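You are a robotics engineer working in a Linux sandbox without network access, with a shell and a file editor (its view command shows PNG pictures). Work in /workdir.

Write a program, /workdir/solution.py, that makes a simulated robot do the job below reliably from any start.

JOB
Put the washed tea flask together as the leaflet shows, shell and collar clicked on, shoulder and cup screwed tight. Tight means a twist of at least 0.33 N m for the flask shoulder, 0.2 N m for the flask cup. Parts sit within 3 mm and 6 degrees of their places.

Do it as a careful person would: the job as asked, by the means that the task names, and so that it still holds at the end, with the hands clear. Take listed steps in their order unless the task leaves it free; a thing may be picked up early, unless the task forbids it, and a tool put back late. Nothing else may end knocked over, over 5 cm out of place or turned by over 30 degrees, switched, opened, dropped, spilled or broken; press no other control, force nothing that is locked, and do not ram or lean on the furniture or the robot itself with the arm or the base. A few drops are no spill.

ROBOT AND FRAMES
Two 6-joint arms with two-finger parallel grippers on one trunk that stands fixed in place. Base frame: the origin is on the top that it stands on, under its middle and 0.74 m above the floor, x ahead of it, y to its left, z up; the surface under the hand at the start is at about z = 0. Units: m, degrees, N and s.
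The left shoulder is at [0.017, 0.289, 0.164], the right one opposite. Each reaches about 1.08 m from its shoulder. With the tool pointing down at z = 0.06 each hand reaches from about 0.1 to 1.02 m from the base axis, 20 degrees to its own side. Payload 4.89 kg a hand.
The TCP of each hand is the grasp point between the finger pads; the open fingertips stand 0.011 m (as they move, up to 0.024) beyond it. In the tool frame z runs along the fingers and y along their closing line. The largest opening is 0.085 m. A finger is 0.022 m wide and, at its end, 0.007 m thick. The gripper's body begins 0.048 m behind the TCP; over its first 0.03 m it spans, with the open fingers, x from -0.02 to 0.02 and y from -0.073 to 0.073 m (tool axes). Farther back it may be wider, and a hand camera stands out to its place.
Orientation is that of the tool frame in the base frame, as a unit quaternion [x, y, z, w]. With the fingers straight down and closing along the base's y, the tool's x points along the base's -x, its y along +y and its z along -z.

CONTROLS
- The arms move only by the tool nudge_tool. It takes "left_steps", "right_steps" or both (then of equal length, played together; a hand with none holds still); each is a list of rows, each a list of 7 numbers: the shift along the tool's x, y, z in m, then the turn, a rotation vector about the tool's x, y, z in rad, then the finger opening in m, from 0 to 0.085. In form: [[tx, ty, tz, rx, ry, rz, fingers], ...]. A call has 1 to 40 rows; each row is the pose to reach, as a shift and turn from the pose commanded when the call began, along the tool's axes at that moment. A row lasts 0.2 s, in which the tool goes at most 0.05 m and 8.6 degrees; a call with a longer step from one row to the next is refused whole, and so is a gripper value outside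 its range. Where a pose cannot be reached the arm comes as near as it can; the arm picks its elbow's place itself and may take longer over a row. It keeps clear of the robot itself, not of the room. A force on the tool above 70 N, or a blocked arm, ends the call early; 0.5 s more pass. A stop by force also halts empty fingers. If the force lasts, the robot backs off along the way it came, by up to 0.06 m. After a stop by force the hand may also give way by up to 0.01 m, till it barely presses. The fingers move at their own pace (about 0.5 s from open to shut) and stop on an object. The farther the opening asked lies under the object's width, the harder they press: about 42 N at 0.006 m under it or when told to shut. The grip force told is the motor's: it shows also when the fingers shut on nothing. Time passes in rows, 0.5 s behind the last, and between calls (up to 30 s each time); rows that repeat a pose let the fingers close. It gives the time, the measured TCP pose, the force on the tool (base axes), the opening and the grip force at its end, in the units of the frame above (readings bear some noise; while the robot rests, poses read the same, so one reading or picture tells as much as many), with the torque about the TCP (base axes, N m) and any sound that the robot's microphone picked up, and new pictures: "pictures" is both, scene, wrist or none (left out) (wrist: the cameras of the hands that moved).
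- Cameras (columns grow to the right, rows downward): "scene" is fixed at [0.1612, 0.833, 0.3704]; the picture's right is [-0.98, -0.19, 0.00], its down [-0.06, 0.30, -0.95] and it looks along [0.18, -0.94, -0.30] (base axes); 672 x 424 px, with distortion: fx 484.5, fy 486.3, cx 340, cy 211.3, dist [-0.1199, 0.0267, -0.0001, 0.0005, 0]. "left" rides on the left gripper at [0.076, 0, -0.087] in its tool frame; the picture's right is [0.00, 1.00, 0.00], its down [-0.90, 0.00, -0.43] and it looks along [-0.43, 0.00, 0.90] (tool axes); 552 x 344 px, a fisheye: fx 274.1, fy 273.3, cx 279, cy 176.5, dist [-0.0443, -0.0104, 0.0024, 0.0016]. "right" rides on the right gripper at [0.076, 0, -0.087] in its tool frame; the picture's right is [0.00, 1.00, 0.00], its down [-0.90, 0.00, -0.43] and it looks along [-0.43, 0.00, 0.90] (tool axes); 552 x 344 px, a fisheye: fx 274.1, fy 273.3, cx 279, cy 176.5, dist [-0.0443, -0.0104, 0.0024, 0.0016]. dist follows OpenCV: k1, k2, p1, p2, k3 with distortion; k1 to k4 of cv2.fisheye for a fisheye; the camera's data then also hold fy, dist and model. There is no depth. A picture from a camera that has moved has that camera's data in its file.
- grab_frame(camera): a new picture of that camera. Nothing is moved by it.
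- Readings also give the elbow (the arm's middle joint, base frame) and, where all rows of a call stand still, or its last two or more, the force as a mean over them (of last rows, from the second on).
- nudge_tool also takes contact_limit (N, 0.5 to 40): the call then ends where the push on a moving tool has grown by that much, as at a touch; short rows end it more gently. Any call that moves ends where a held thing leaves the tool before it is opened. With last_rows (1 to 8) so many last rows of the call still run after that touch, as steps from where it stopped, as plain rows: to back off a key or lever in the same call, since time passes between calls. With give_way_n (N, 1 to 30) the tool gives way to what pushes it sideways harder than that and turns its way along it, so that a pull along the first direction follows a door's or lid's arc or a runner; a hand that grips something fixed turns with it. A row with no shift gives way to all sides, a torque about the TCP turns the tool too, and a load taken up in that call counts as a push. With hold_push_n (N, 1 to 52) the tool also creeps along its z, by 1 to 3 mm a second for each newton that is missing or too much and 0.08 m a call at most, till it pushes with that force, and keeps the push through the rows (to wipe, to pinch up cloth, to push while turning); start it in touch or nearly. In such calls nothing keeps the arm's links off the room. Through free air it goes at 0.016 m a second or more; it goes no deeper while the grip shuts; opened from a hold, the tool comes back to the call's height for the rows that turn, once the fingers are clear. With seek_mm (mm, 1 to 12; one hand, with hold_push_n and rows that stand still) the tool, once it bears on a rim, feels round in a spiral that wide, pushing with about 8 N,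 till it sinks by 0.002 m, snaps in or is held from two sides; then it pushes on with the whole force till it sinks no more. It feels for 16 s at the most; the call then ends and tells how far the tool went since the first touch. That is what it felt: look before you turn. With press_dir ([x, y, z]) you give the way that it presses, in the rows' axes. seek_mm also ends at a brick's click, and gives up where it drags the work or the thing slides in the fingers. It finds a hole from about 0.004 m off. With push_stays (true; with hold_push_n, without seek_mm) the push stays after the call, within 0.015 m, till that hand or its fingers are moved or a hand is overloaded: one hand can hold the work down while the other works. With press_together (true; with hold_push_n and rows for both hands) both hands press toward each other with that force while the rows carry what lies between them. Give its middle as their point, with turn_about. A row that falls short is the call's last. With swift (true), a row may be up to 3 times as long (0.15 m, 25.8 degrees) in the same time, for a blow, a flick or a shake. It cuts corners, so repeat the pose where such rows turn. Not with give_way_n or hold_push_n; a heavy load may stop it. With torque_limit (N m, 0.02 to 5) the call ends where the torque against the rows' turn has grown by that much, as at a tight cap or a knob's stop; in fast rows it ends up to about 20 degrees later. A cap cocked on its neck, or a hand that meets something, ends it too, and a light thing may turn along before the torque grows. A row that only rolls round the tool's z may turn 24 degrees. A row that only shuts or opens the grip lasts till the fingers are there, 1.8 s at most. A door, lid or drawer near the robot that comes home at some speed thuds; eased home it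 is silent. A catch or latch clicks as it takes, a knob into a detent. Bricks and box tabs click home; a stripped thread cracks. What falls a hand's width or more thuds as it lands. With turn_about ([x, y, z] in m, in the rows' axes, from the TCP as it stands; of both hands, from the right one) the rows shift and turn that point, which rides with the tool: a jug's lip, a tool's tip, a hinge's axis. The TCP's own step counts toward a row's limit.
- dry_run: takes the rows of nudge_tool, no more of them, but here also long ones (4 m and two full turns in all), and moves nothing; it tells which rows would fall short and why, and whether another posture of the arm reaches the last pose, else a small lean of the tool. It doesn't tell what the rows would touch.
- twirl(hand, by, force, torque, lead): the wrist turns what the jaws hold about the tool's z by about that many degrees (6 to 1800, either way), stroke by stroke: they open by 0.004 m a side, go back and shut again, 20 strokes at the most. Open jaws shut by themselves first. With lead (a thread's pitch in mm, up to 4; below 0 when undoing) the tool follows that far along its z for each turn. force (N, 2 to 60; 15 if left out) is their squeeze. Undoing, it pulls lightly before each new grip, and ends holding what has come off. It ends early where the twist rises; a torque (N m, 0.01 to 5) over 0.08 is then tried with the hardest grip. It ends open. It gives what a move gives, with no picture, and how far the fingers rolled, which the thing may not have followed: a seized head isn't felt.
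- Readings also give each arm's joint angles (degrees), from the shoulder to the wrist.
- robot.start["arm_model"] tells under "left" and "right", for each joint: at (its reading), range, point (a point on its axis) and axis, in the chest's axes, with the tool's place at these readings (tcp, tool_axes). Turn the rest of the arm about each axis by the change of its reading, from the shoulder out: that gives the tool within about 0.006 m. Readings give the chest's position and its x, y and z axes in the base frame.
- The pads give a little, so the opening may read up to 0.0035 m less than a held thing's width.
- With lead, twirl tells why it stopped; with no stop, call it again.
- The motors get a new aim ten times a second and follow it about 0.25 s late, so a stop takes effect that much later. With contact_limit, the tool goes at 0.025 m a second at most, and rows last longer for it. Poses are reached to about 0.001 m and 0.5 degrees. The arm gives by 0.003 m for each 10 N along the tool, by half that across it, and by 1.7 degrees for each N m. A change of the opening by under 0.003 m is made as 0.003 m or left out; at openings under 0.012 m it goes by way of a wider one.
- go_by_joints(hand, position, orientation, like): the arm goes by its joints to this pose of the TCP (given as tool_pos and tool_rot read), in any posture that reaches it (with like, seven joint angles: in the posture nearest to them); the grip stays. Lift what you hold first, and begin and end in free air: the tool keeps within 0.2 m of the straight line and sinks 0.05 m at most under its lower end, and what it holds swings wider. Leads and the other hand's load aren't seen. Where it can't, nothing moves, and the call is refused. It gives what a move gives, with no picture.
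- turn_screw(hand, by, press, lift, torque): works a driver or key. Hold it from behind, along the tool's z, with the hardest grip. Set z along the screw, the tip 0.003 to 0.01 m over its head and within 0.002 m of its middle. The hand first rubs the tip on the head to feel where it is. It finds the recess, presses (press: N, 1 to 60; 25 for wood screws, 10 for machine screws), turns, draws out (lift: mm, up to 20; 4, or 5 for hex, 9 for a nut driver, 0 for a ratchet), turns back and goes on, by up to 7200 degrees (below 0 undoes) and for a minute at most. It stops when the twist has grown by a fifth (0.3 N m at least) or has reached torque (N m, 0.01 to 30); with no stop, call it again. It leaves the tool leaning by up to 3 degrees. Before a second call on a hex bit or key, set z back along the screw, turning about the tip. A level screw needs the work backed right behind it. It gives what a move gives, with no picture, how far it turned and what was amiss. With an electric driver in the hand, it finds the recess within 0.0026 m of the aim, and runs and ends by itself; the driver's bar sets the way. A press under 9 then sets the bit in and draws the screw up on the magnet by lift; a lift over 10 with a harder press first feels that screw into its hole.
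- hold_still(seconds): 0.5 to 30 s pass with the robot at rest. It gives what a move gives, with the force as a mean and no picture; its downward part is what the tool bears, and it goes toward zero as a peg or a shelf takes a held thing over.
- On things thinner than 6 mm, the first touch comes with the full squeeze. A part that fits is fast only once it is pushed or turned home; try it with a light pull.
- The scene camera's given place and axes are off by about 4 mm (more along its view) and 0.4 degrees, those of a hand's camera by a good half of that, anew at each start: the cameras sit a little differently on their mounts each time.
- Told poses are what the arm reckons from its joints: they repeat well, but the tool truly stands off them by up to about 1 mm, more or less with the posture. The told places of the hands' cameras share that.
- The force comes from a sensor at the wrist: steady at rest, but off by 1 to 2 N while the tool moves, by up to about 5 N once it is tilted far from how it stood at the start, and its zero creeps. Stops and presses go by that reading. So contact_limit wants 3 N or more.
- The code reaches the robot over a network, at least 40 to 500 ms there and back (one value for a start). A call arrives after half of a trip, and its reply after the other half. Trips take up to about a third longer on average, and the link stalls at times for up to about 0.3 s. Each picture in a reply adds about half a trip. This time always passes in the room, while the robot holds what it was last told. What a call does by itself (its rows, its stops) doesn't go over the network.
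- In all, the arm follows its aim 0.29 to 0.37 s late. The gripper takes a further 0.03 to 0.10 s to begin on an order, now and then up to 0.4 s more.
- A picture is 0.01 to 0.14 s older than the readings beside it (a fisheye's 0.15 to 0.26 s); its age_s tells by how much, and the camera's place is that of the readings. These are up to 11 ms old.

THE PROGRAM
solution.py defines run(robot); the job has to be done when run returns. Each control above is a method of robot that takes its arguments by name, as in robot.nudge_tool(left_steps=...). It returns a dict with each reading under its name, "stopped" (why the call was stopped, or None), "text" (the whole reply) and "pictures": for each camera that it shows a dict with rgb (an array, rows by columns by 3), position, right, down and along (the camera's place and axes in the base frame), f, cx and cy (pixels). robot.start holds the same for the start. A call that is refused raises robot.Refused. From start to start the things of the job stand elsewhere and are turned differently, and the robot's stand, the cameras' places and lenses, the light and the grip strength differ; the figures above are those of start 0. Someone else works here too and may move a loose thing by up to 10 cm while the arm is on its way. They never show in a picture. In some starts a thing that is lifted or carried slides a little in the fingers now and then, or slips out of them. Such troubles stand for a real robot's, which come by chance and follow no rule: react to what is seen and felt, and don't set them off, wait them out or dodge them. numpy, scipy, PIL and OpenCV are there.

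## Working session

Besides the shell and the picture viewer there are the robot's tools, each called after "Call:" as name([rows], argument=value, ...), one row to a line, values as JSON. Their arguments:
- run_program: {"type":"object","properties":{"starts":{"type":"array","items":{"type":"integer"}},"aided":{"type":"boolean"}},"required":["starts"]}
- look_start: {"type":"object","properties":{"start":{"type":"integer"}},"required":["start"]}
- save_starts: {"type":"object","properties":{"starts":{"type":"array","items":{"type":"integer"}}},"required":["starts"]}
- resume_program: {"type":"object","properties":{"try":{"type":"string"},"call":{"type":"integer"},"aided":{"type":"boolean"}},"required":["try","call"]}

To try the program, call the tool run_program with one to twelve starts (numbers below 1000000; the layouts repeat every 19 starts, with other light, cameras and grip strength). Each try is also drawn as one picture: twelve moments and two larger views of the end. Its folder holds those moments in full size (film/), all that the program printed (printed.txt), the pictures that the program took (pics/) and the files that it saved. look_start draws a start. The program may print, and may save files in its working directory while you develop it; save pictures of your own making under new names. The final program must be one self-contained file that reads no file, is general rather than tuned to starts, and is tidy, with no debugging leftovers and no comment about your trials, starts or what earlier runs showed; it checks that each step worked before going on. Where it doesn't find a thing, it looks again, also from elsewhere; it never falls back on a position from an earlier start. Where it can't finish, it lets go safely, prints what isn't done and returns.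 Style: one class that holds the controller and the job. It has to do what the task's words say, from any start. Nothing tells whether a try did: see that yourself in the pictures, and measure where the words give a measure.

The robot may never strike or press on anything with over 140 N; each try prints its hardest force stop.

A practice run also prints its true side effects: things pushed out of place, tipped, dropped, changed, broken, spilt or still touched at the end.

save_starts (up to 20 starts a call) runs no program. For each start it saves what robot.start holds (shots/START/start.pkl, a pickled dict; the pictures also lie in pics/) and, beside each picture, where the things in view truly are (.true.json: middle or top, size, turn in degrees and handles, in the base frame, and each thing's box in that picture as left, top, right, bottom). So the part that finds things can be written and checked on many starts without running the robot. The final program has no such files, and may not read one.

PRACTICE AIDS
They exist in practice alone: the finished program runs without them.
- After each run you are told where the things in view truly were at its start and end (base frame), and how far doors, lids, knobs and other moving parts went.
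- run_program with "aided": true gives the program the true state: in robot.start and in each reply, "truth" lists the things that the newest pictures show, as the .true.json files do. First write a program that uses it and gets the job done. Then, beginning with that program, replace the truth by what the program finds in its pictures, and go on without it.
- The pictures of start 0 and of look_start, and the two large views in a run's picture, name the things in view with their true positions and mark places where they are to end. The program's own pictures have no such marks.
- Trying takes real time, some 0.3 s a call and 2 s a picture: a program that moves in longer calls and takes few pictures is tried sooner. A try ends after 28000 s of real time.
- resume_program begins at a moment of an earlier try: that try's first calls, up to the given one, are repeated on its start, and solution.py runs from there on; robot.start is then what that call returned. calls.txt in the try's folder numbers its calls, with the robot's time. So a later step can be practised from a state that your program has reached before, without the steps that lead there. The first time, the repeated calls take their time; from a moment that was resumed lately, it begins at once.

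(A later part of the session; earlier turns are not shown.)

View /workdir/view/ends092.png

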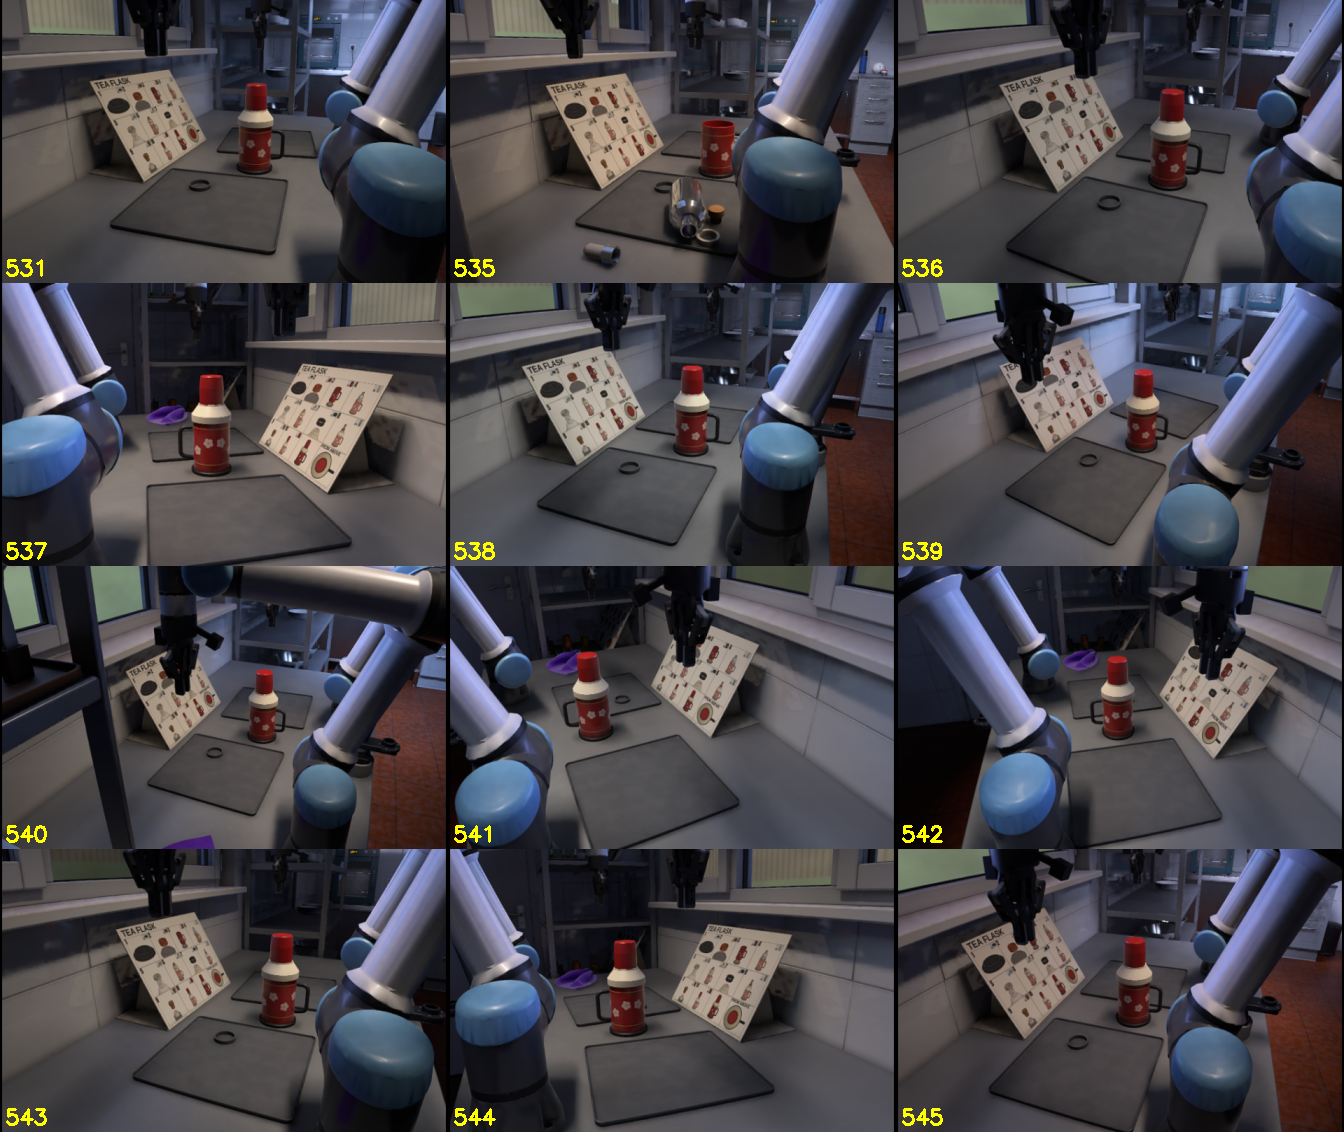

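View /workdir/runs/092_start535/film.png

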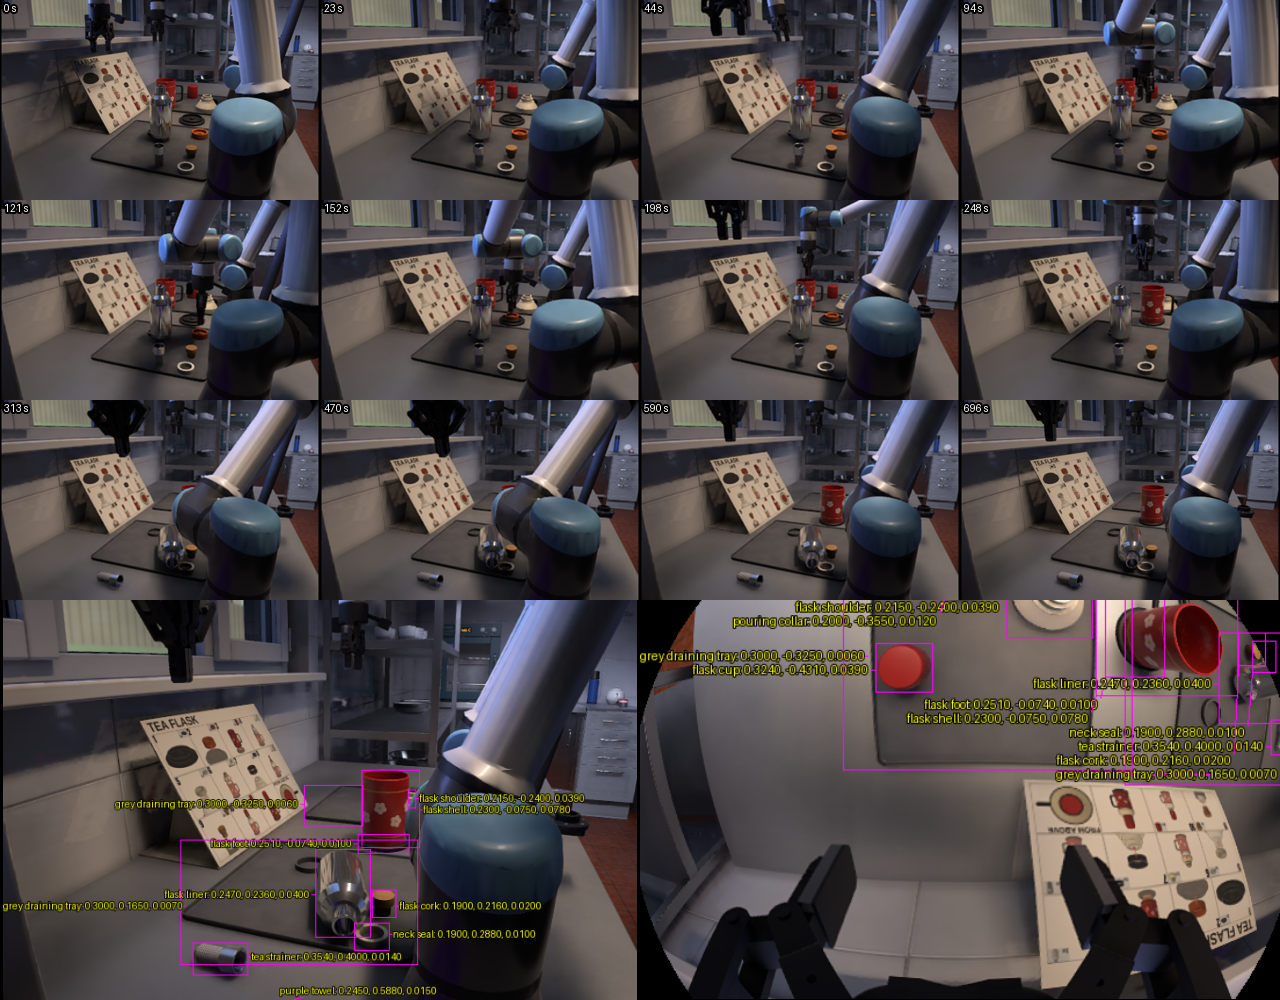

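Call:
run_program(starts=[546,547,548,549,550,551,552,553,554,555,556,557])

```text
start 546: the program ran to its end; ended at 1167 s after 611 calls; force stops 0; side effects: none; picture: runs/093_start546/film.png
truly, at the start (base frame, m): flask foot middle [0.345, 0.063, 0.01], turned -64.0 degrees; liner pad middle [0.296, 0.223, 0.014], turned 47.0 degrees; flask liner middle [0.481, 0.196, 0.097], turned 163.0 degrees; neck seal middle [0.386, 0.331, 0.01], turned 66.0 degrees; tea strainer middle [0.439, 0.416, 0.035], turned -172.0 degrees; flask cork middle [0.302, 0.453, 0.02], turned -85.0 degrees; flask shell middle [0.406, -0.138, 0.072], turned 110.0 degrees; flask shoulder middle [0.27, -0.115, 0.039], turned -95.0 degrees; pouring collar middle [0.246, -0.228, 0.012], turned -95.0 degrees; flask cup middle [0.436, -0.293, 0.039], turned -95.0 degrees; grey draining tray middle [0.4, 0.315, 0.007], turned -90.0 degrees; tea flask leaflet middle [0.684, 0.068, 0.133], turned -91.0 degrees; grey draining tray middle [0.348, -0.207, 0.006], turned -95.0 degrees
truly, at the end (base frame, m): flask foot middle [0.347, 0.063, 0.01], turned -64.0 degrees; flask liner middle [0.348, 0.063, 0.112], turned 163.0 degrees; tea strainer middle [0.348, 0.062, 0.193], turned -173.0 degrees; flask cork middle [0.348, 0.062, 0.223], turned -80.0 degrees; flask shell middle [0.326, 0.063, 0.078], turned 178.0 degrees; flask shoulder middle [0.347, 0.063, 0.17], turned -82.0 degrees; pouring collar middle [0.347, 0.063, 0.202], turned -98.0 degrees; flask cup middle [0.347, 0.063, 0.213], turned 87.0 degrees; grey draining tray middle [0.4, 0.315, 0.007], turned -90.0 degrees; grey draining tray middle [0.348, -0.207, 0.006], turned -95.0 degrees
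The shoulder is screwed on with 0.52 N m.
The cup is screwed on with 0.33 N m.
The flask is put together.

start 547: the program ran to its end; ended at 1060 s after 574 calls; force stops 0; side effects: none; picture: runs/093_start547/film.png
truly, at the start (base frame, m): flask foot middle [0.304, -0.085, 0.01], turned 8.0 degrees; liner pad middle [0.31, 0.065, 0.014], turned -90.0 degrees; flask liner middle [0.409, 0.038, 0.097], turned -4.0 degrees; neck seal middle [0.394, 0.285, 0.01], turned 27.0 degrees; tea strainer middle [0.46, 0.256, 0.035], turned -23.0 degrees; flask cork middle [0.503, 0.182, 0.02], turned -58.0 degrees; flask shell middle [0.409, -0.312, 0.072], turned -91.0 degrees; flask shoulder middle [0.275, -0.279, 0.039], turned -91.0 degrees; pouring collar middle [0.258, -0.393, 0.012], turned -91.0 degrees; flask cup middle [0.373, -0.436, 0.039], turned 50.0 degrees; tea flask leaflet middle [0.686, -0.101, 0.133], turned -90.0 degrees; grey draining tray middle [0.4, 0.165, 0.007], turned -90.0 degrees; grey draining tray middle [0.358, -0.365, 0.006], turned -91.0 degrees
truly, at the end (base frame, m): flask foot middle [0.304, -0.087, 0.01], turned 6.0 degrees; flask liner middle [0.304, -0.086, 0.112], turned -3.0 degrees; tea strainer middle [0.304, -0.086, 0.193], turned -18.0 degrees; flask cork middle [0.304, -0.086, 0.223], turned -60.0 degrees; flask shell middle [0.283, -0.085, 0.078], turned 176.0 degrees; flask shoulder middle [0.304, -0.087, 0.17], turned -87.0 degrees; pouring collar middle [0.304, -0.087, 0.202], turned -101.0 degrees; flask cup middle [0.304, -0.087, 0.213], turned -116.0 degrees; grey draining tray middle [0.358, -0.365, 0.006], turned -91.0 degrees; grey draining tray middle [0.4, 0.165, 0.007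], turned -90.0 degrees; purple towel middle [0.345, 0.588, 0.015], its own corners [[0.396, 0.549, 0.001], [0.368, 0.641, 0.001], [0.264, 0.679, 0.002], [0.306, 0.432, 0.012]], 44% lying open
The shoulder is screwed on with 0.51 N m.
The cup is screwed on with 0.31 N m.
The flask is put together.

start 548: the program ran to its end; ended at 1080 s after 573 calls; force stops 0; side effects: none; picture: runs/093_start548/film.png
truly, at the start (base frame, m): flask foot middle [0.361, 0.03, 0.01], turned -93.0 degrees; liner pad middle [0.272, 0.174, 0.014], turned -90.0 degrees; flask liner middle [0.489, 0.008, 0.093], turned 167.0 degrees; neck seal middle [0.306, 0.396, 0.01], turned 20.0 degrees; tea strainer middle [0.312, 0.254, 0.035], turned -136.0 degrees; flask cork middle [0.497, 0.254, 0.02], turned -8.0 degrees; flask shell middle [0.415, -0.181, 0.072], turned 142.0 degrees; flask shoulder middle [0.266, -0.145, 0.039], turned -96.0 degrees; pouring collar middle [0.239, -0.258, 0.012], turned -96.0 degrees; flask cup middle [0.408, -0.358, 0.039], turned -175.0 degrees; tea flask leaflet middle [0.686, 0.046, 0.133], turned -89.0 degrees; grey draining tray middle [0.341, -0.238, 0.006], turned -96.0 degrees; grey draining tray middle [0.4, 0.265, 0.007], turned -90.0 degrees
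truly, at the end (base frame, m): flask foot middle [0.361, 0.031, 0.01], turned -95.0 degrees; flask liner middle [0.361, 0.031, 0.112], turned 163.0 degrees; tea strainer middle [0.361, 0.031, 0.193], turned -132.0 degrees; flask cork middle [0.361, 0.031, 0.223], turned -3.0 degrees; flask shell middle [0.34, 0.031, 0.078], turned -180.0 degrees; flask shoulder middle [0.361, 0.031, 0.17], turned -83.0 degrees; pouring collar middle [0.361, 0.031, 0.202], turned -138.0 degrees; flask cup middle [0.361, 0.031, 0.213], turned 18.0 degrees; grey draining tray middle [0.4, 0.265, 0.007], turned -90.0 degrees; grey draining tray middle [0.341, -0.238, 0.006], turned -96.0 degrees
The shoulder is screwed on with 0.50 N m.
The cup is screwed on with 0.32 N m.
The flask is put together.

start 549: the program ran to its end; ended at 1007 s after 582 calls; force stops 0; side effects: none; picture: runs/093_start549/film.png
truly, at the start (base frame, m): flask foot middle [0.389, -0.094, 0.01], turned -93.0 degrees; liner pad middle [0.343, 0.072, 0.014], turned 89.0 degrees; flask liner middle [0.505, 0.044, 0.097], turned -58.0 degrees; neck seal middle [0.375, 0.296, 0.01], turned 174.0 degrees; tea strainer middle [0.44, 0.261, 0.035], turned -111.0 degrees; flask cork middle [0.489, 0.173, 0.02], turned 178.0 degrees; flask shell middle [0.458, -0.257, 0.072], turned -136.0 degrees; flask shoulder middle [0.298, -0.246, 0.039], turned -92.0 degrees; pouring collar middle [0.278, -0.36, 0.012], turned -92.0 degrees; flask cup middle [0.425, -0.416, 0.039], turned 44.0 degrees; tea flask leaflet middle [0.685, -0.139, 0.133], turned -90.0 degrees; grey draining tray middle [0.4, 0.165, 0.007], turned -90.0 degrees; grey draining tray middle [0.38, -0.334, 0.006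], turned -92.0 degrees
truly, at the end (base frame, m): flask foot middle [0.391, -0.094, 0.01], turned -93.0 degrees; flask liner middle [0.39, -0.094, 0.112], turned -62.0 degrees; tea strainer middle [0.39, -0.094, 0.193], turned -119.0 degrees; flask cork middle [0.39, -0.094, 0.223], turned 177.0 degrees; flask shell middle [0.37, -0.094, 0.078], turned -180.0 degrees; flask shoulder middle [0.391, -0.094, 0.17], turned -93.0 degrees; pouring collar middle [0.391, -0.094, 0.201], turned -107.0 degrees; flask cup middle [0.391, -0.094, 0.213], turned -132.0 degrees; grey draining tray middle [0.38, -0.334, 0.006], turned -92.0 degrees; grey draining tray middle [0.4, 0.165, 0.007], turned -90.0 degrees; purple towel middle [0.345, 0.588, 0.015], its own corners [[0.396, 0.549, 0.001], [0.367, 0.641, 0.001], [0.263, 0.679, 0.002], [0.306, 0.433, 0.012]], 44% lying open; tea flask leaflet middle [0.685, -0.139, 0.133], turned -90.0 degrees
The shoulder is screwed on with 0.54 N m.
The cup is screwed on with 0.37 N m.
The flask is put together.

start 550: the program ran to its end; ended at 1325 s after 633 calls; force stops 0; side effects: none; picture: runs/093_start550/film.png
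truly, at the start (base frame, m): flask foot middle [0.344, -0.08, 0.01], turned -84.0 degrees; liner pad middle [0.309, 0.064, 0.014], turned -87.0 degrees; flask liner middle [0.484, -0.081, 0.093], turned 29.0 degrees; neck seal middle [0.29, 0.285, 0.01], turned -88.0 degrees; tea strainer middle [0.435, 0.316, 0.035], turned -141.0 degrees; flask cork middle [0.346, 0.223, 0.02], turned 154.0 degrees; flask shell middle [0.424, -0.272, 0.072], turned 84.0 degrees; flask shoulder middle [0.261, -0.279, 0.039], turned -82.0 degrees; pouring collar middle [0.261, -0.395, 0.012], turned -82.0 degrees; flask cup middle [0.378, -0.452, 0.039], turned -42.0 degrees; grey draining tray middle [0.393, 0.169, 0.007], turned -87.0 degrees; tea flask leaflet middle [0.691, -0.088, 0.133], turned -92.0 degrees; grey draining tray middle [0.356, -0.352, 0.006], turned -82.0 degrees
truly, at the end (base frame, m): flask foot middle [0.345, -0.078, 0.01], turned -84.0 degrees; flask shell middle [0.324, -0.078, 0.078], turned 180.0 degrees; flask shoulder middle [0.345, -0.078, 0.17], turned -81.0 degrees; flask cup middle [0.345, -0.078, 0.213], turned 156.0 degrees; grey draining tray middle [0.356, -0.352, 0.006], turned -82.0 degrees; grey draining tray middle [0.393, 0.169, 0.007], turned -87.0 degrees; purple towel middle [0.345, 0.588, 0.015], its own corners [[0.396, 0.549, 0.001], [0.368, 0.641, 0.001], [0.264, 0.679, 0.002], [0.306, 0.432, 0.012]], 44% lying open
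The shoulder is screwed on with 0.54 N m.
Trying again because the cup is no longer where it was.
The cup is screwed on with 0.33 N m.
The flask is put together.

start 551: the program ran to its end; ended at 1006 s after 575 calls; force stops 0; side effects: none; picture: runs/093_start551/film.png
truly, at the start (base frame, m): flask foot middle [0.287, -0.057, 0.01], turned -96.0 degrees; liner pad middle [0.26, 0.115, 0.014], turned -90.0 degrees; flask liner middle [0.457, -0.023, 0.093], turned 5.0 degrees; neck seal middle [0.341, 0.32, 0.01], turned 156.0 degrees; tea strainer middle [0.337, 0.239, 0.035], turned -88.0 degrees; flask cork middle [0.387, 0.253, 0.02], turned -75.0 degrees; flask shell middle [0.397, -0.238, 0.072], turned -81.0 degrees; flask shoulder middle [0.209, -0.228, 0.039], turned -87.0 degrees; pouring collar middle [0.201, -0.344, 0.012], turned -87.0 degrees; flask cup middle [0.329, -0.405, 0.039], turned -13.0 degrees; tea flask leaflet middle [0.64, -0.016, 0.133], turned -92.0 degrees; grey draining tray middle [0.299, -0.308, 0.006], turned -87.0 degrees; grey draining tray middle [0.35, 0.215, 0.007], turned -90.0 degrees
truly, at the end (base frame, m): flask foot middle [0.287, -0.059, 0.01], turned -95.0 degrees; flask liner middle [0.288, -0.059, 0.112], turned 10.0 degrees; tea strainer middle [0.288, -0.059, 0.193], turned -87.0 degrees; flask cork middle [0.289, -0.059, 0.223], turned -80.0 degrees; flask shell middle [0.266, -0.059, 0.078], turned -179.0 degrees; flask shoulder middle [0.287, -0.059, 0.17], turned -82.0 degrees; pouring collar middle [0.287, -0.059, 0.202], turned -101.0 degrees; flask cup middle [0.287, -0.059, 0.213], turned 170.0 degrees; grey draining tray middle [0.299, -0.308, 0.006], turned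 -87.0 degrees; grey draining tray middle [0.35, 0.215, 0.007], turned -90.0 degrees
The shoulder is screwed on with 0.51 N m.
The cup is screwed on with 0.32 N m.
The flask is put together.

start 552: the program ran to its end; ended at 1083 s after 572 calls; force stops 0; side effects: none; picture: runs/093_start552/film.png
truly, at the start (base frame, m): flask foot middle [0.288, -0.08, 0.01], turned 175.0 degrees; liner pad middle [0.25, 0.067, 0.014], turned -88.0 degrees; flask liner middle [0.365, 0.051, 0.097], turned 125.0 degrees; neck seal middle [0.418, 0.287, 0.01], turned 88.0 degrees; tea strainer middle [0.311, 0.169, 0.035], turned 60.0 degrees; flask cork middle [0.311, 0.23, 0.02], turned 79.0 degrees; flask shell middle [0.398, -0.286, 0.072], turned -33.0 degrees; flask shoulder middle [0.236, -0.264, 0.039], turned -87.0 degrees; pouring collar middle [0.227, -0.38, 0.012], turned -87.0 degrees; flask cup middle [0.334, -0.434, 0.039], turned -67.0 degrees; tea flask leaflet middle [0.63, -0.151, 0.133], turned -90.0 degrees; grey draining tray middle [0.325, -0.345, 0.006], turned -87.0 degrees; grey draining tray middle [0.337, 0.17, 0.007], turned -88.0 degrees
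truly, at the end (base frame, m): flask foot middle [0.289, -0.08, 0.01], turned 172.0 degrees; flask liner middle [0.289, -0.08, 0.112], turned 129.0 degrees; tea strainer middle [0.289, -0.08, 0.193], turned 61.0 degrees; flask cork middle [0.289, -0.08, 0.223], turned 86.0 degrees; flask shell middle [0.268, -0.08, 0.078], turned 180.0 degrees; flask shoulder middle [0.289, -0.08, 0.17], turned -74.0 degrees; pouring collar middle [0.289, -0.08, 0.202], turned -99.0 degrees; flask cup middle [0.289, -0.08, 0.213], turned 130.0 degrees; grey draining tray middle [0.325, -0.345, 0.006], turned -87.0 degrees; grey draining tray middle [0.337, 0.17, 0.007], turned -88.0 degrees; tea flask leaflet middle [0.63, -0.151, 0.133], turned -90.0 degrees; purple towel middle [0.295, 0.588, 0.015], its own corners [[0.346, 0.549, 0.001], [0.318, 0.641, 0.001], [0.214, 0.679, 0.002], [0.256, 0.432, 0.012]], 44% lying open
The shoulder is screwed on with 0.51 N m.
The cup is screwed on with 0.31 N m.
The flask is put together.

start 553: the program ran to its end; ended at 1003 s after 573 calls; force stops 0; side effects: none; picture: runs/093_start553/film.png
truly, at the start (base frame, m): flask foot middle [0.35, 0.068, 0.01], turned -95.0 degrees; liner pad middle [0.371, 0.197, 0.014], turned 92.0 degrees; flask liner middle [0.495, 0.21, 0.097], turned 96.0 degrees; neck seal middle [0.489, 0.326, 0.01], turned 78.0 degrees; tea strainer middle [0.301, 0.421, 0.035], turned -77.0 degrees; flask cork middle [0.378, 0.372, 0.02], turned 7.0 degrees; flask shell middle [0.43, -0.122, 0.072], turned -1.0 degrees; flask shoulder middle [0.293, -0.09, 0.039], turned -91.0 degrees; pouring collar middle [0.277, -0.205, 0.012], turned -91.0 degrees; flask cup middle [0.424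, -0.304, 0.039], turned -169.0 degrees; tea flask leaflet middle [0.691, 0.063, 0.133], turned -88.0 degrees; grey draining tray middle [0.377, -0.176, 0.006], turned -91.0 degrees; grey draining tray middle [0.4, 0.315, 0.007], turned -90.0 degrees
truly, at the end (base frame, m): flask foot middle [0.352, 0.068, 0.01], turned -92.0 degrees; flask liner middle [0.352, 0.067, 0.112], turned 95.0 degrees; tea strainer middle [0.353, 0.067, 0.193], turned -75.0 degrees; flask cork middle [0.353, 0.067, 0.223], turned 2.0 degrees; flask shell middle [0.331, 0.067, 0.078], turned -177.0 degrees; flask shoulder middle [0.352, 0.068, 0.17], turned -75.0 degrees; pouring collar middle [0.352, 0.068, 0.201], turned -89.0 degrees; flask cup middle [0.352, 0.068, 0.213], turned 16.0 degrees; grey draining tray middle [0.4, 0.315, 0.007], turned -90.0 degrees; grey draining tray middle [0.377, -0.176, 0.006], turned -91.0 degrees
The shoulder is screwed on with 0.54 N m.
The cup is screwed on with 0.36 N m.
The flask is put together.

start 554: the program ran to its end; ended at 1092 s after 606 calls; force stops 0; side effects: none; picture: runs/093_start554/film.png
truly, at the start (base frame, m): flask foot middle [0.251, -0.074, 0.01], turned -86.0 degrees; liner pad middle [0.192, 0.072, 0.014], turned 10.0 degrees; flask liner middle [0.315, 0.13, 0.097], turned 48.0 degrees; neck seal middle [0.19, 0.288, 0.01], turned 132.0 degrees; tea strainer middle [0.264, 0.29, 0.035], turned 53.0 degrees; flask cork middle [0.191, 0.216, 0.02], turned -164.0 degrees; flask shell middle [0.394, -0.225, 0.072], turned -158.0 degrees; flask shoulder middle [0.215, -0.24, 0.039], turned -90.0 degrees; pouring collar middle [0.2, -0.355, 0.012], turned -90.0 degrees; flask cup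 middle [0.324, -0.431, 0.039], turned 175.0 degrees; tea flask leaflet middle [0.594, -0.058, 0.133], turned -91.0 degrees; grey draining tray middle [0.3, -0.325, 0.006], turned -90.0 degrees; grey draining tray middle [0.3, 0.165, 0.007], turned -90.0 degrees
truly, at the end (base frame, m): flask foot middle [0.253, -0.076, 0.01], turned -84.0 degrees; flask liner middle [0.253, -0.076, 0.112], turned 53.0 degrees; tea strainer middle [0.253, -0.076, 0.193], turned 56.0 degrees; flask cork middle [0.253, -0.076, 0.223], turned -167.0 degrees; flask shell middle [0.231, -0.075, 0.078], turned 178.0 degrees; flask shoulder middle [0.253, -0.076, 0.17], turned -84.0 degrees; pouring collar middle [0.253, -0.076, 0.202], turned -145.0 degrees; flask cup middle [0.253, -0.076, 0.213], turned 4.0 degrees; grey draining tray middle [0.3, -0.325, 0.006], turned -90.0 degrees; grey draining tray middle [0.3, 0.165, 0.007], turned -90.0 degrees; purple towel middle [0.245, 0.588, 0.015], its own corners [[0.296, 0.549, 0.001], [0.268, 0.641, 0.001], [0.164, 0.679, 0.002], [0.206, 0.432, 0.012]], 44% lying open
The shoulder is screwed on with 0.50 N m.
The cup is screwed on with 0.32 N m.
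The flask is put together.

start 555: the program ran to its end; ended at 1746 s after 798 calls; force stops 0; side effects: none; picture: runs/093_start555/film.png
truly, at the start (base frame, m): flask foot middle [0.355, 0.022, 0.01], turned -94.0 degrees; liner pad middle [0.31, 0.165, 0.014], turned -90.0 degrees; flask liner middle [0.517, 0.025, 0.093], turned -62.0 degrees; neck seal middle [0.504, 0.261, 0.01], turned 159.0 degrees; tea strainer middle [0.369, 0.247, 0.035], turned -14.0 degrees; flask cork middle [0.387, 0.31, 0.02], turned -115.0 degrees; flask shell middle [0.468, -0.145, 0.072], turned 173.0 degrees; flask shoulder middle [0.306, -0.145, 0.039], turned -87.0 degrees; pouring collar middle [0.297, -0.261, 0.012], turned -87.0 degrees; flask cup middle [0.371, -0.349, 0.039], turned 132.0 degrees; grey draining tray middle [0.4, 0.265, 0.007], turned -90.0 degrees; grey draining tray middle [0.395, -0.226, 0.006], turned -87.0 degrees; tea flask leaflet middle [0.69, -0.006, 0.133], turned -89.0 degrees
truly, at the end (base frame, m): flask foot middle [0.355, 0.023, 0.01], turned -99.0 degrees; tea strainer middle [0.355, 0.024, 0.193], turned -19.0 degrees; flask cork middle [0.355, 0.024, 0.223], turned -114.0 degrees; flask shell middle [0.334, 0.026, 0.078], turned 173.0 degrees; flask shoulder middle [0.355, 0.023, 0.17], turned -86.0 degrees; pouring collar middle [0.355, 0.023, 0.202], turned -78.0 degrees; flask cup middle [0.355, 0.023, 0.213], turned -47.0 degrees; grey draining tray middle [0.4, 0.265, 0.007], turned -90.0 degrees; grey draining tray middle [0.395, -0.226, 0.006], turned -87.0 degrees
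Trying again because the liner slipped out of the fingers.
Trying again because the shoulder slipped out of the fingers.
The shoulder is screwed on with 0.54 N m.
The cup is screwed on with 0.34 N m.
The flask is put together.

start 556: the program ran to its end; ended at 1119 s after 634 calls; force stops 0; side effects: none; picture: runs/093_start556/film.png
truly, at the start (base frame, m): flask foot middle [0.371, 0.005, 0.01], turned -110.0 degrees; liner pad middle [0.344, 0.129, 0.014], turned -19.0 degrees; flask liner middle [0.514, 0.124, 0.097], turned -58.0 degrees; neck seal middle [0.365, 0.263, 0.01], turned 24.0 degrees; tea strainer middle [0.479, 0.278, 0.035], turned -45.0 degrees; flask cork middle [0.417, 0.379, 0.02], turned 39.0 degrees; flask shell middle [0.442, -0.2, 0.072], turned -56.0 degrees; flask shoulder middle [0.277, -0.159, 0.039], turned -92.0 degrees; pouring collar middle [0.257, -0.273, 0.012], turned -92.0 degrees; flask cup middle [0.384, -0.353, 0.039], turned 104.0 degrees; tea flask leaflet middle [0.68, -0.008, 0.133], turned -89.0 degrees; grey draining tray middle [0.392, 0.254, 0.007], turned -90.0 degrees; grey draining tray middle [0.359, -0.248, 0.006], turned -92.0 degrees
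truly, at the end (base frame, m): flask foot middle [0.372, 0.004, 0.01], turned -108.0 degrees; flask liner middle [0.372, 0.003, 0.112], turned -48.0 degrees; tea strainer middle [0.372, 0.004, 0.193], turned -54.0 degrees; flask cork middle [0.372, 0.003, 0.223], turned 46.0 degrees; flask shell middle [0.351, 0.003, 0.078], turned -178.0 degrees; flask shoulder middle [0.372, 0.004, 0.17], turned -88.0 degrees; pouring collar middle [0.372, 0.004, 0.202], turned -130.0 degrees; flask cup middle [0.372, 0.004, 0.213], turned -65.0 degrees; grey draining tray middle [0.392, 0.254, 0.007], turned -90.0 degrees; grey draining tray middle [0.359, -0.248, 0.006], turned -92.0 degrees
The shoulder is screwed on with 0.57 N m.
Trying again because the collar is no longer where it was.
The cup is screwed on with 0.33 N m.
The flask is put together.

start 557: the program ran to its end; ended at 1179 s after 573 calls; force stops 0; side effects: none; picture: runs/093_start557/film.png
truly, at the start (base frame, m): flask foot middle [0.336, 0.054, 0.01], turned -90.0 degrees; liner pad middle [0.325, 0.189, 0.014], turned -40.0 degrees; flask liner middle [0.472, 0.059, 0.093], turned -87.0 degrees; neck seal middle [0.474, 0.44, 0.01], turned 173.0 degrees; tea strainer middle [0.294, 0.448, 0.035], turned -26.0 degrees; flask cork middle [0.367, 0.309, 0.02], turned -42.0 degrees; flask shell middle [0.462, -0.107, 0.072], turned -136.0 degrees; flask shoulder middle [0.315, -0.09, 0.039], turned -90.0 degrees; pouring collar middle [0.3, -0.205, 0.012], turned -90.0 degrees; flask cup middle [0.431, -0.298, 0.039], turned 121.0 degrees; tea flask leaflet middle [0.685, 0.07, 0.133], turned -90.0 degrees; grey draining tray middle [0.4, -0.175, 0.006], turned -90.0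 degrees; grey draining tray middle [0.394, 0.311, 0.007], turned -89.0 degrees
truly, at the end (base frame, m): flask foot middle [0.337, 0.052, 0.01], turned -91.0 degrees; flask liner middle [0.337, 0.052, 0.112], turned -91.0 degrees; tea strainer middle [0.338, 0.052, 0.193], turned -35.0 degrees; flask cork middle [0.337, 0.052, 0.223], turned -39.0 degrees; flask shell middle [0.316, 0.054, 0.078], turned 175.0 degrees; flask shoulder middle [0.337, 0.052, 0.17], turned -120.0 degrees; pouring collar middle [0.337, 0.052, 0.202], turned -89.0 degrees; flask cup middle [0.337, 0.052, 0.213], turned -50.0 degrees; grey draining tray middle [0.394, 0.311, 0.007], turned -89.0 degrees; grey draining tray middle [0.4, -0.175, 0.006], turned -90.0 degrees
The shoulder is screwed on with 0.53 N m.
The cup is screwed on with 0.33 N m.
The flask is put together.
```

```bash
cd /workdir && python - <<'E'
import cv2, numpy as np, glob
ims=[]
for s in range(546,558):
    f=sorted(glob.glob(f'runs/093_start{s}/film/*.png'))
    im=cv2.imread(f[-1]); im=cv2.resize(im,(448,283),interpolation=cv2.INTER_AREA)
    cv2.putText(im,str(s),(5,275),0,0.7,(0,255,255),2); ims.append(im)
cv2.imwrite('view/ends093.png',np.vstack([np.hstack(ims[i:i+3]) for i in range(0,12,3)]))
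E
cmp solution.py src/final_v9.py && cmp solution.py runs/093_start557/solution.py && echo same; grep -c "^class " solution.py; grep -n "print(\|#" solution.py | cut -c1-150
```

```text
same
1
27:# The parts in the leaflet's order, lengths in mm. Heights of a part's underside on the flask: where it
28:# first meets the flask (entry), where it comes to lie (rest) and where it belongs (seat). It is gripped
29:# over a width, depth below its top, and by its wall at that radius if one is given. press is the finger
30:# opening and the force (N) that send it home. A screwed part is tight at a twist (N m), and a push (N)
31:# keeps the flask from turning along with it.
54:# How the loose parts look from above: circular edges as (radius, height), inner edges with a negative
55:# radius, and a circle on a face whose colour is warm or neutral. They are searched for in this order.
56:# A match under the least one is something else, such as a drawing on the leaflet.
70:# How the flask looks, by the last part put on.
84:# The liner topples easily if it slips out. Its profile as (radius, height), the height of its axis when it
85:# lies, the least match, and the grips on it then, the surest first, as (height, width, slants to its axis).
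107:    # ---- arms
330:    # ---- picking up and setting down
577:        print(f"The {name} is screwed on with {twist:.2f} N m.")
579:    # ---- the job
626:                print(f"Trying again because {trouble}.")
637:                print(f"While clearing the hands: {trouble}.")
648:            print("All parts are on, but a catch sprang open again." if self.sprung else "The flask is put together.")
650:            print(f"Stopped because {trouble}. Not fitted: {', '.join(to_do)}.")
653:    # ---- pictures
827:    # ---- looking
1039:    # ---- the pad askew on the foot or beside it
1087:    # ---- the liner on its side, at a pose: x, y and z of its middle, heading and rise of its neck
```

View /workdir/view/ends093.png

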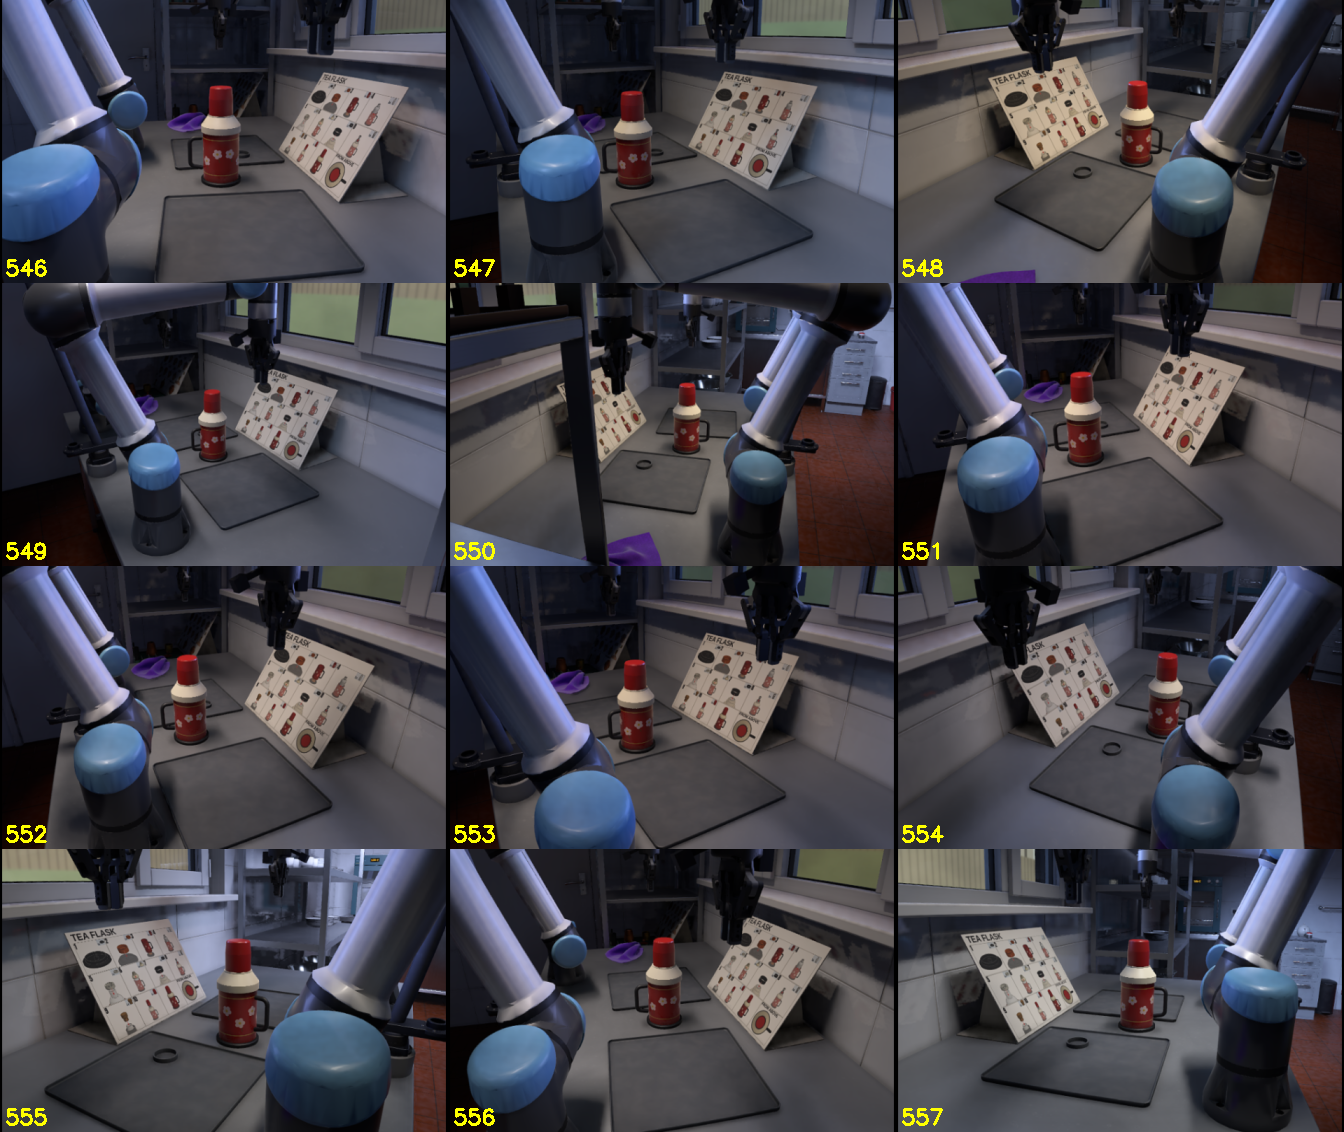

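View /workdir/runs/093_start555/film.png

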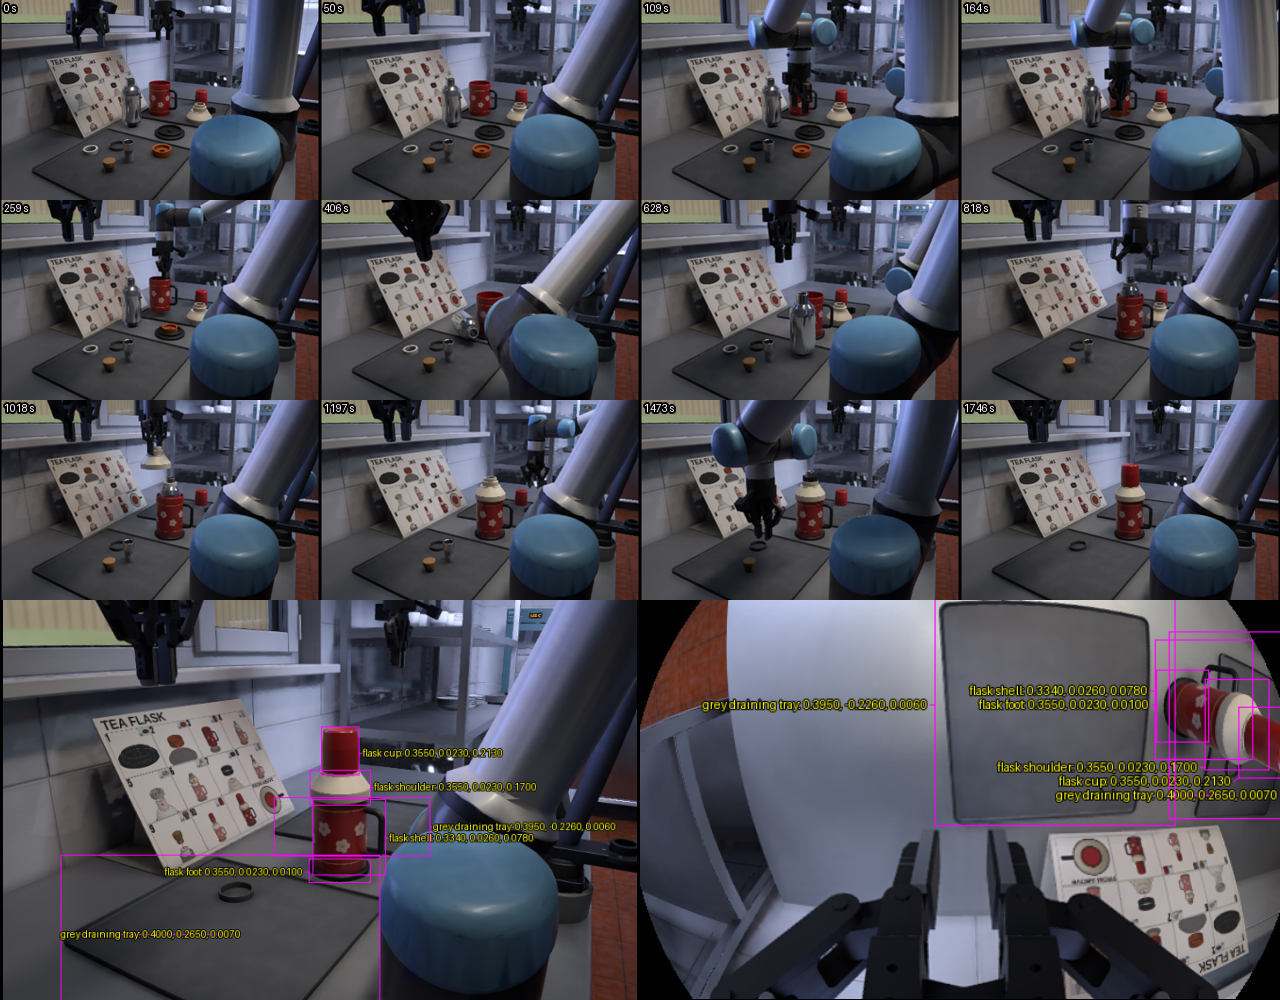

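View /workdir/runs/093_start550/film.png

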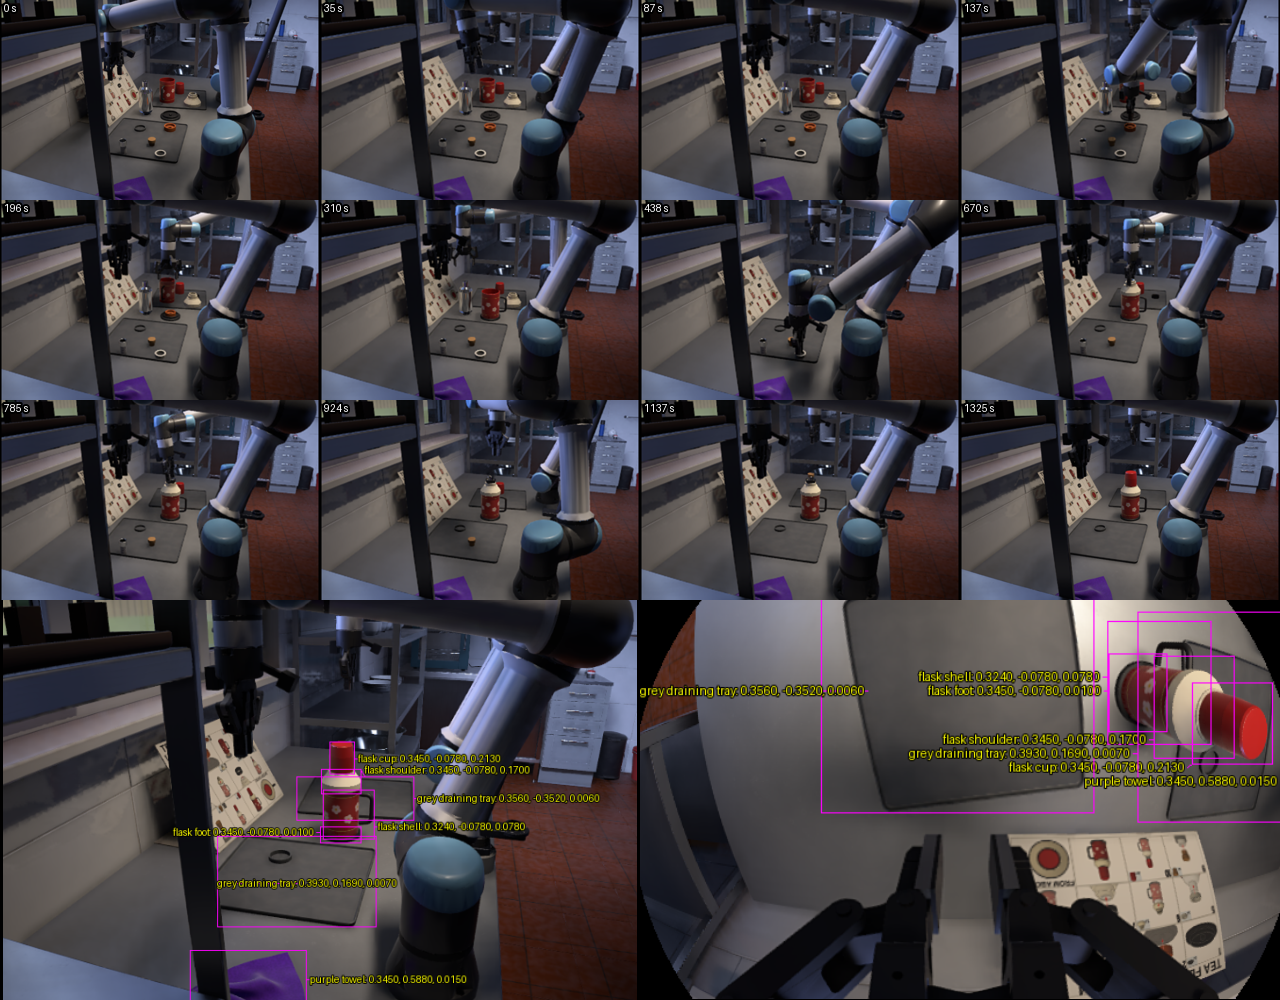

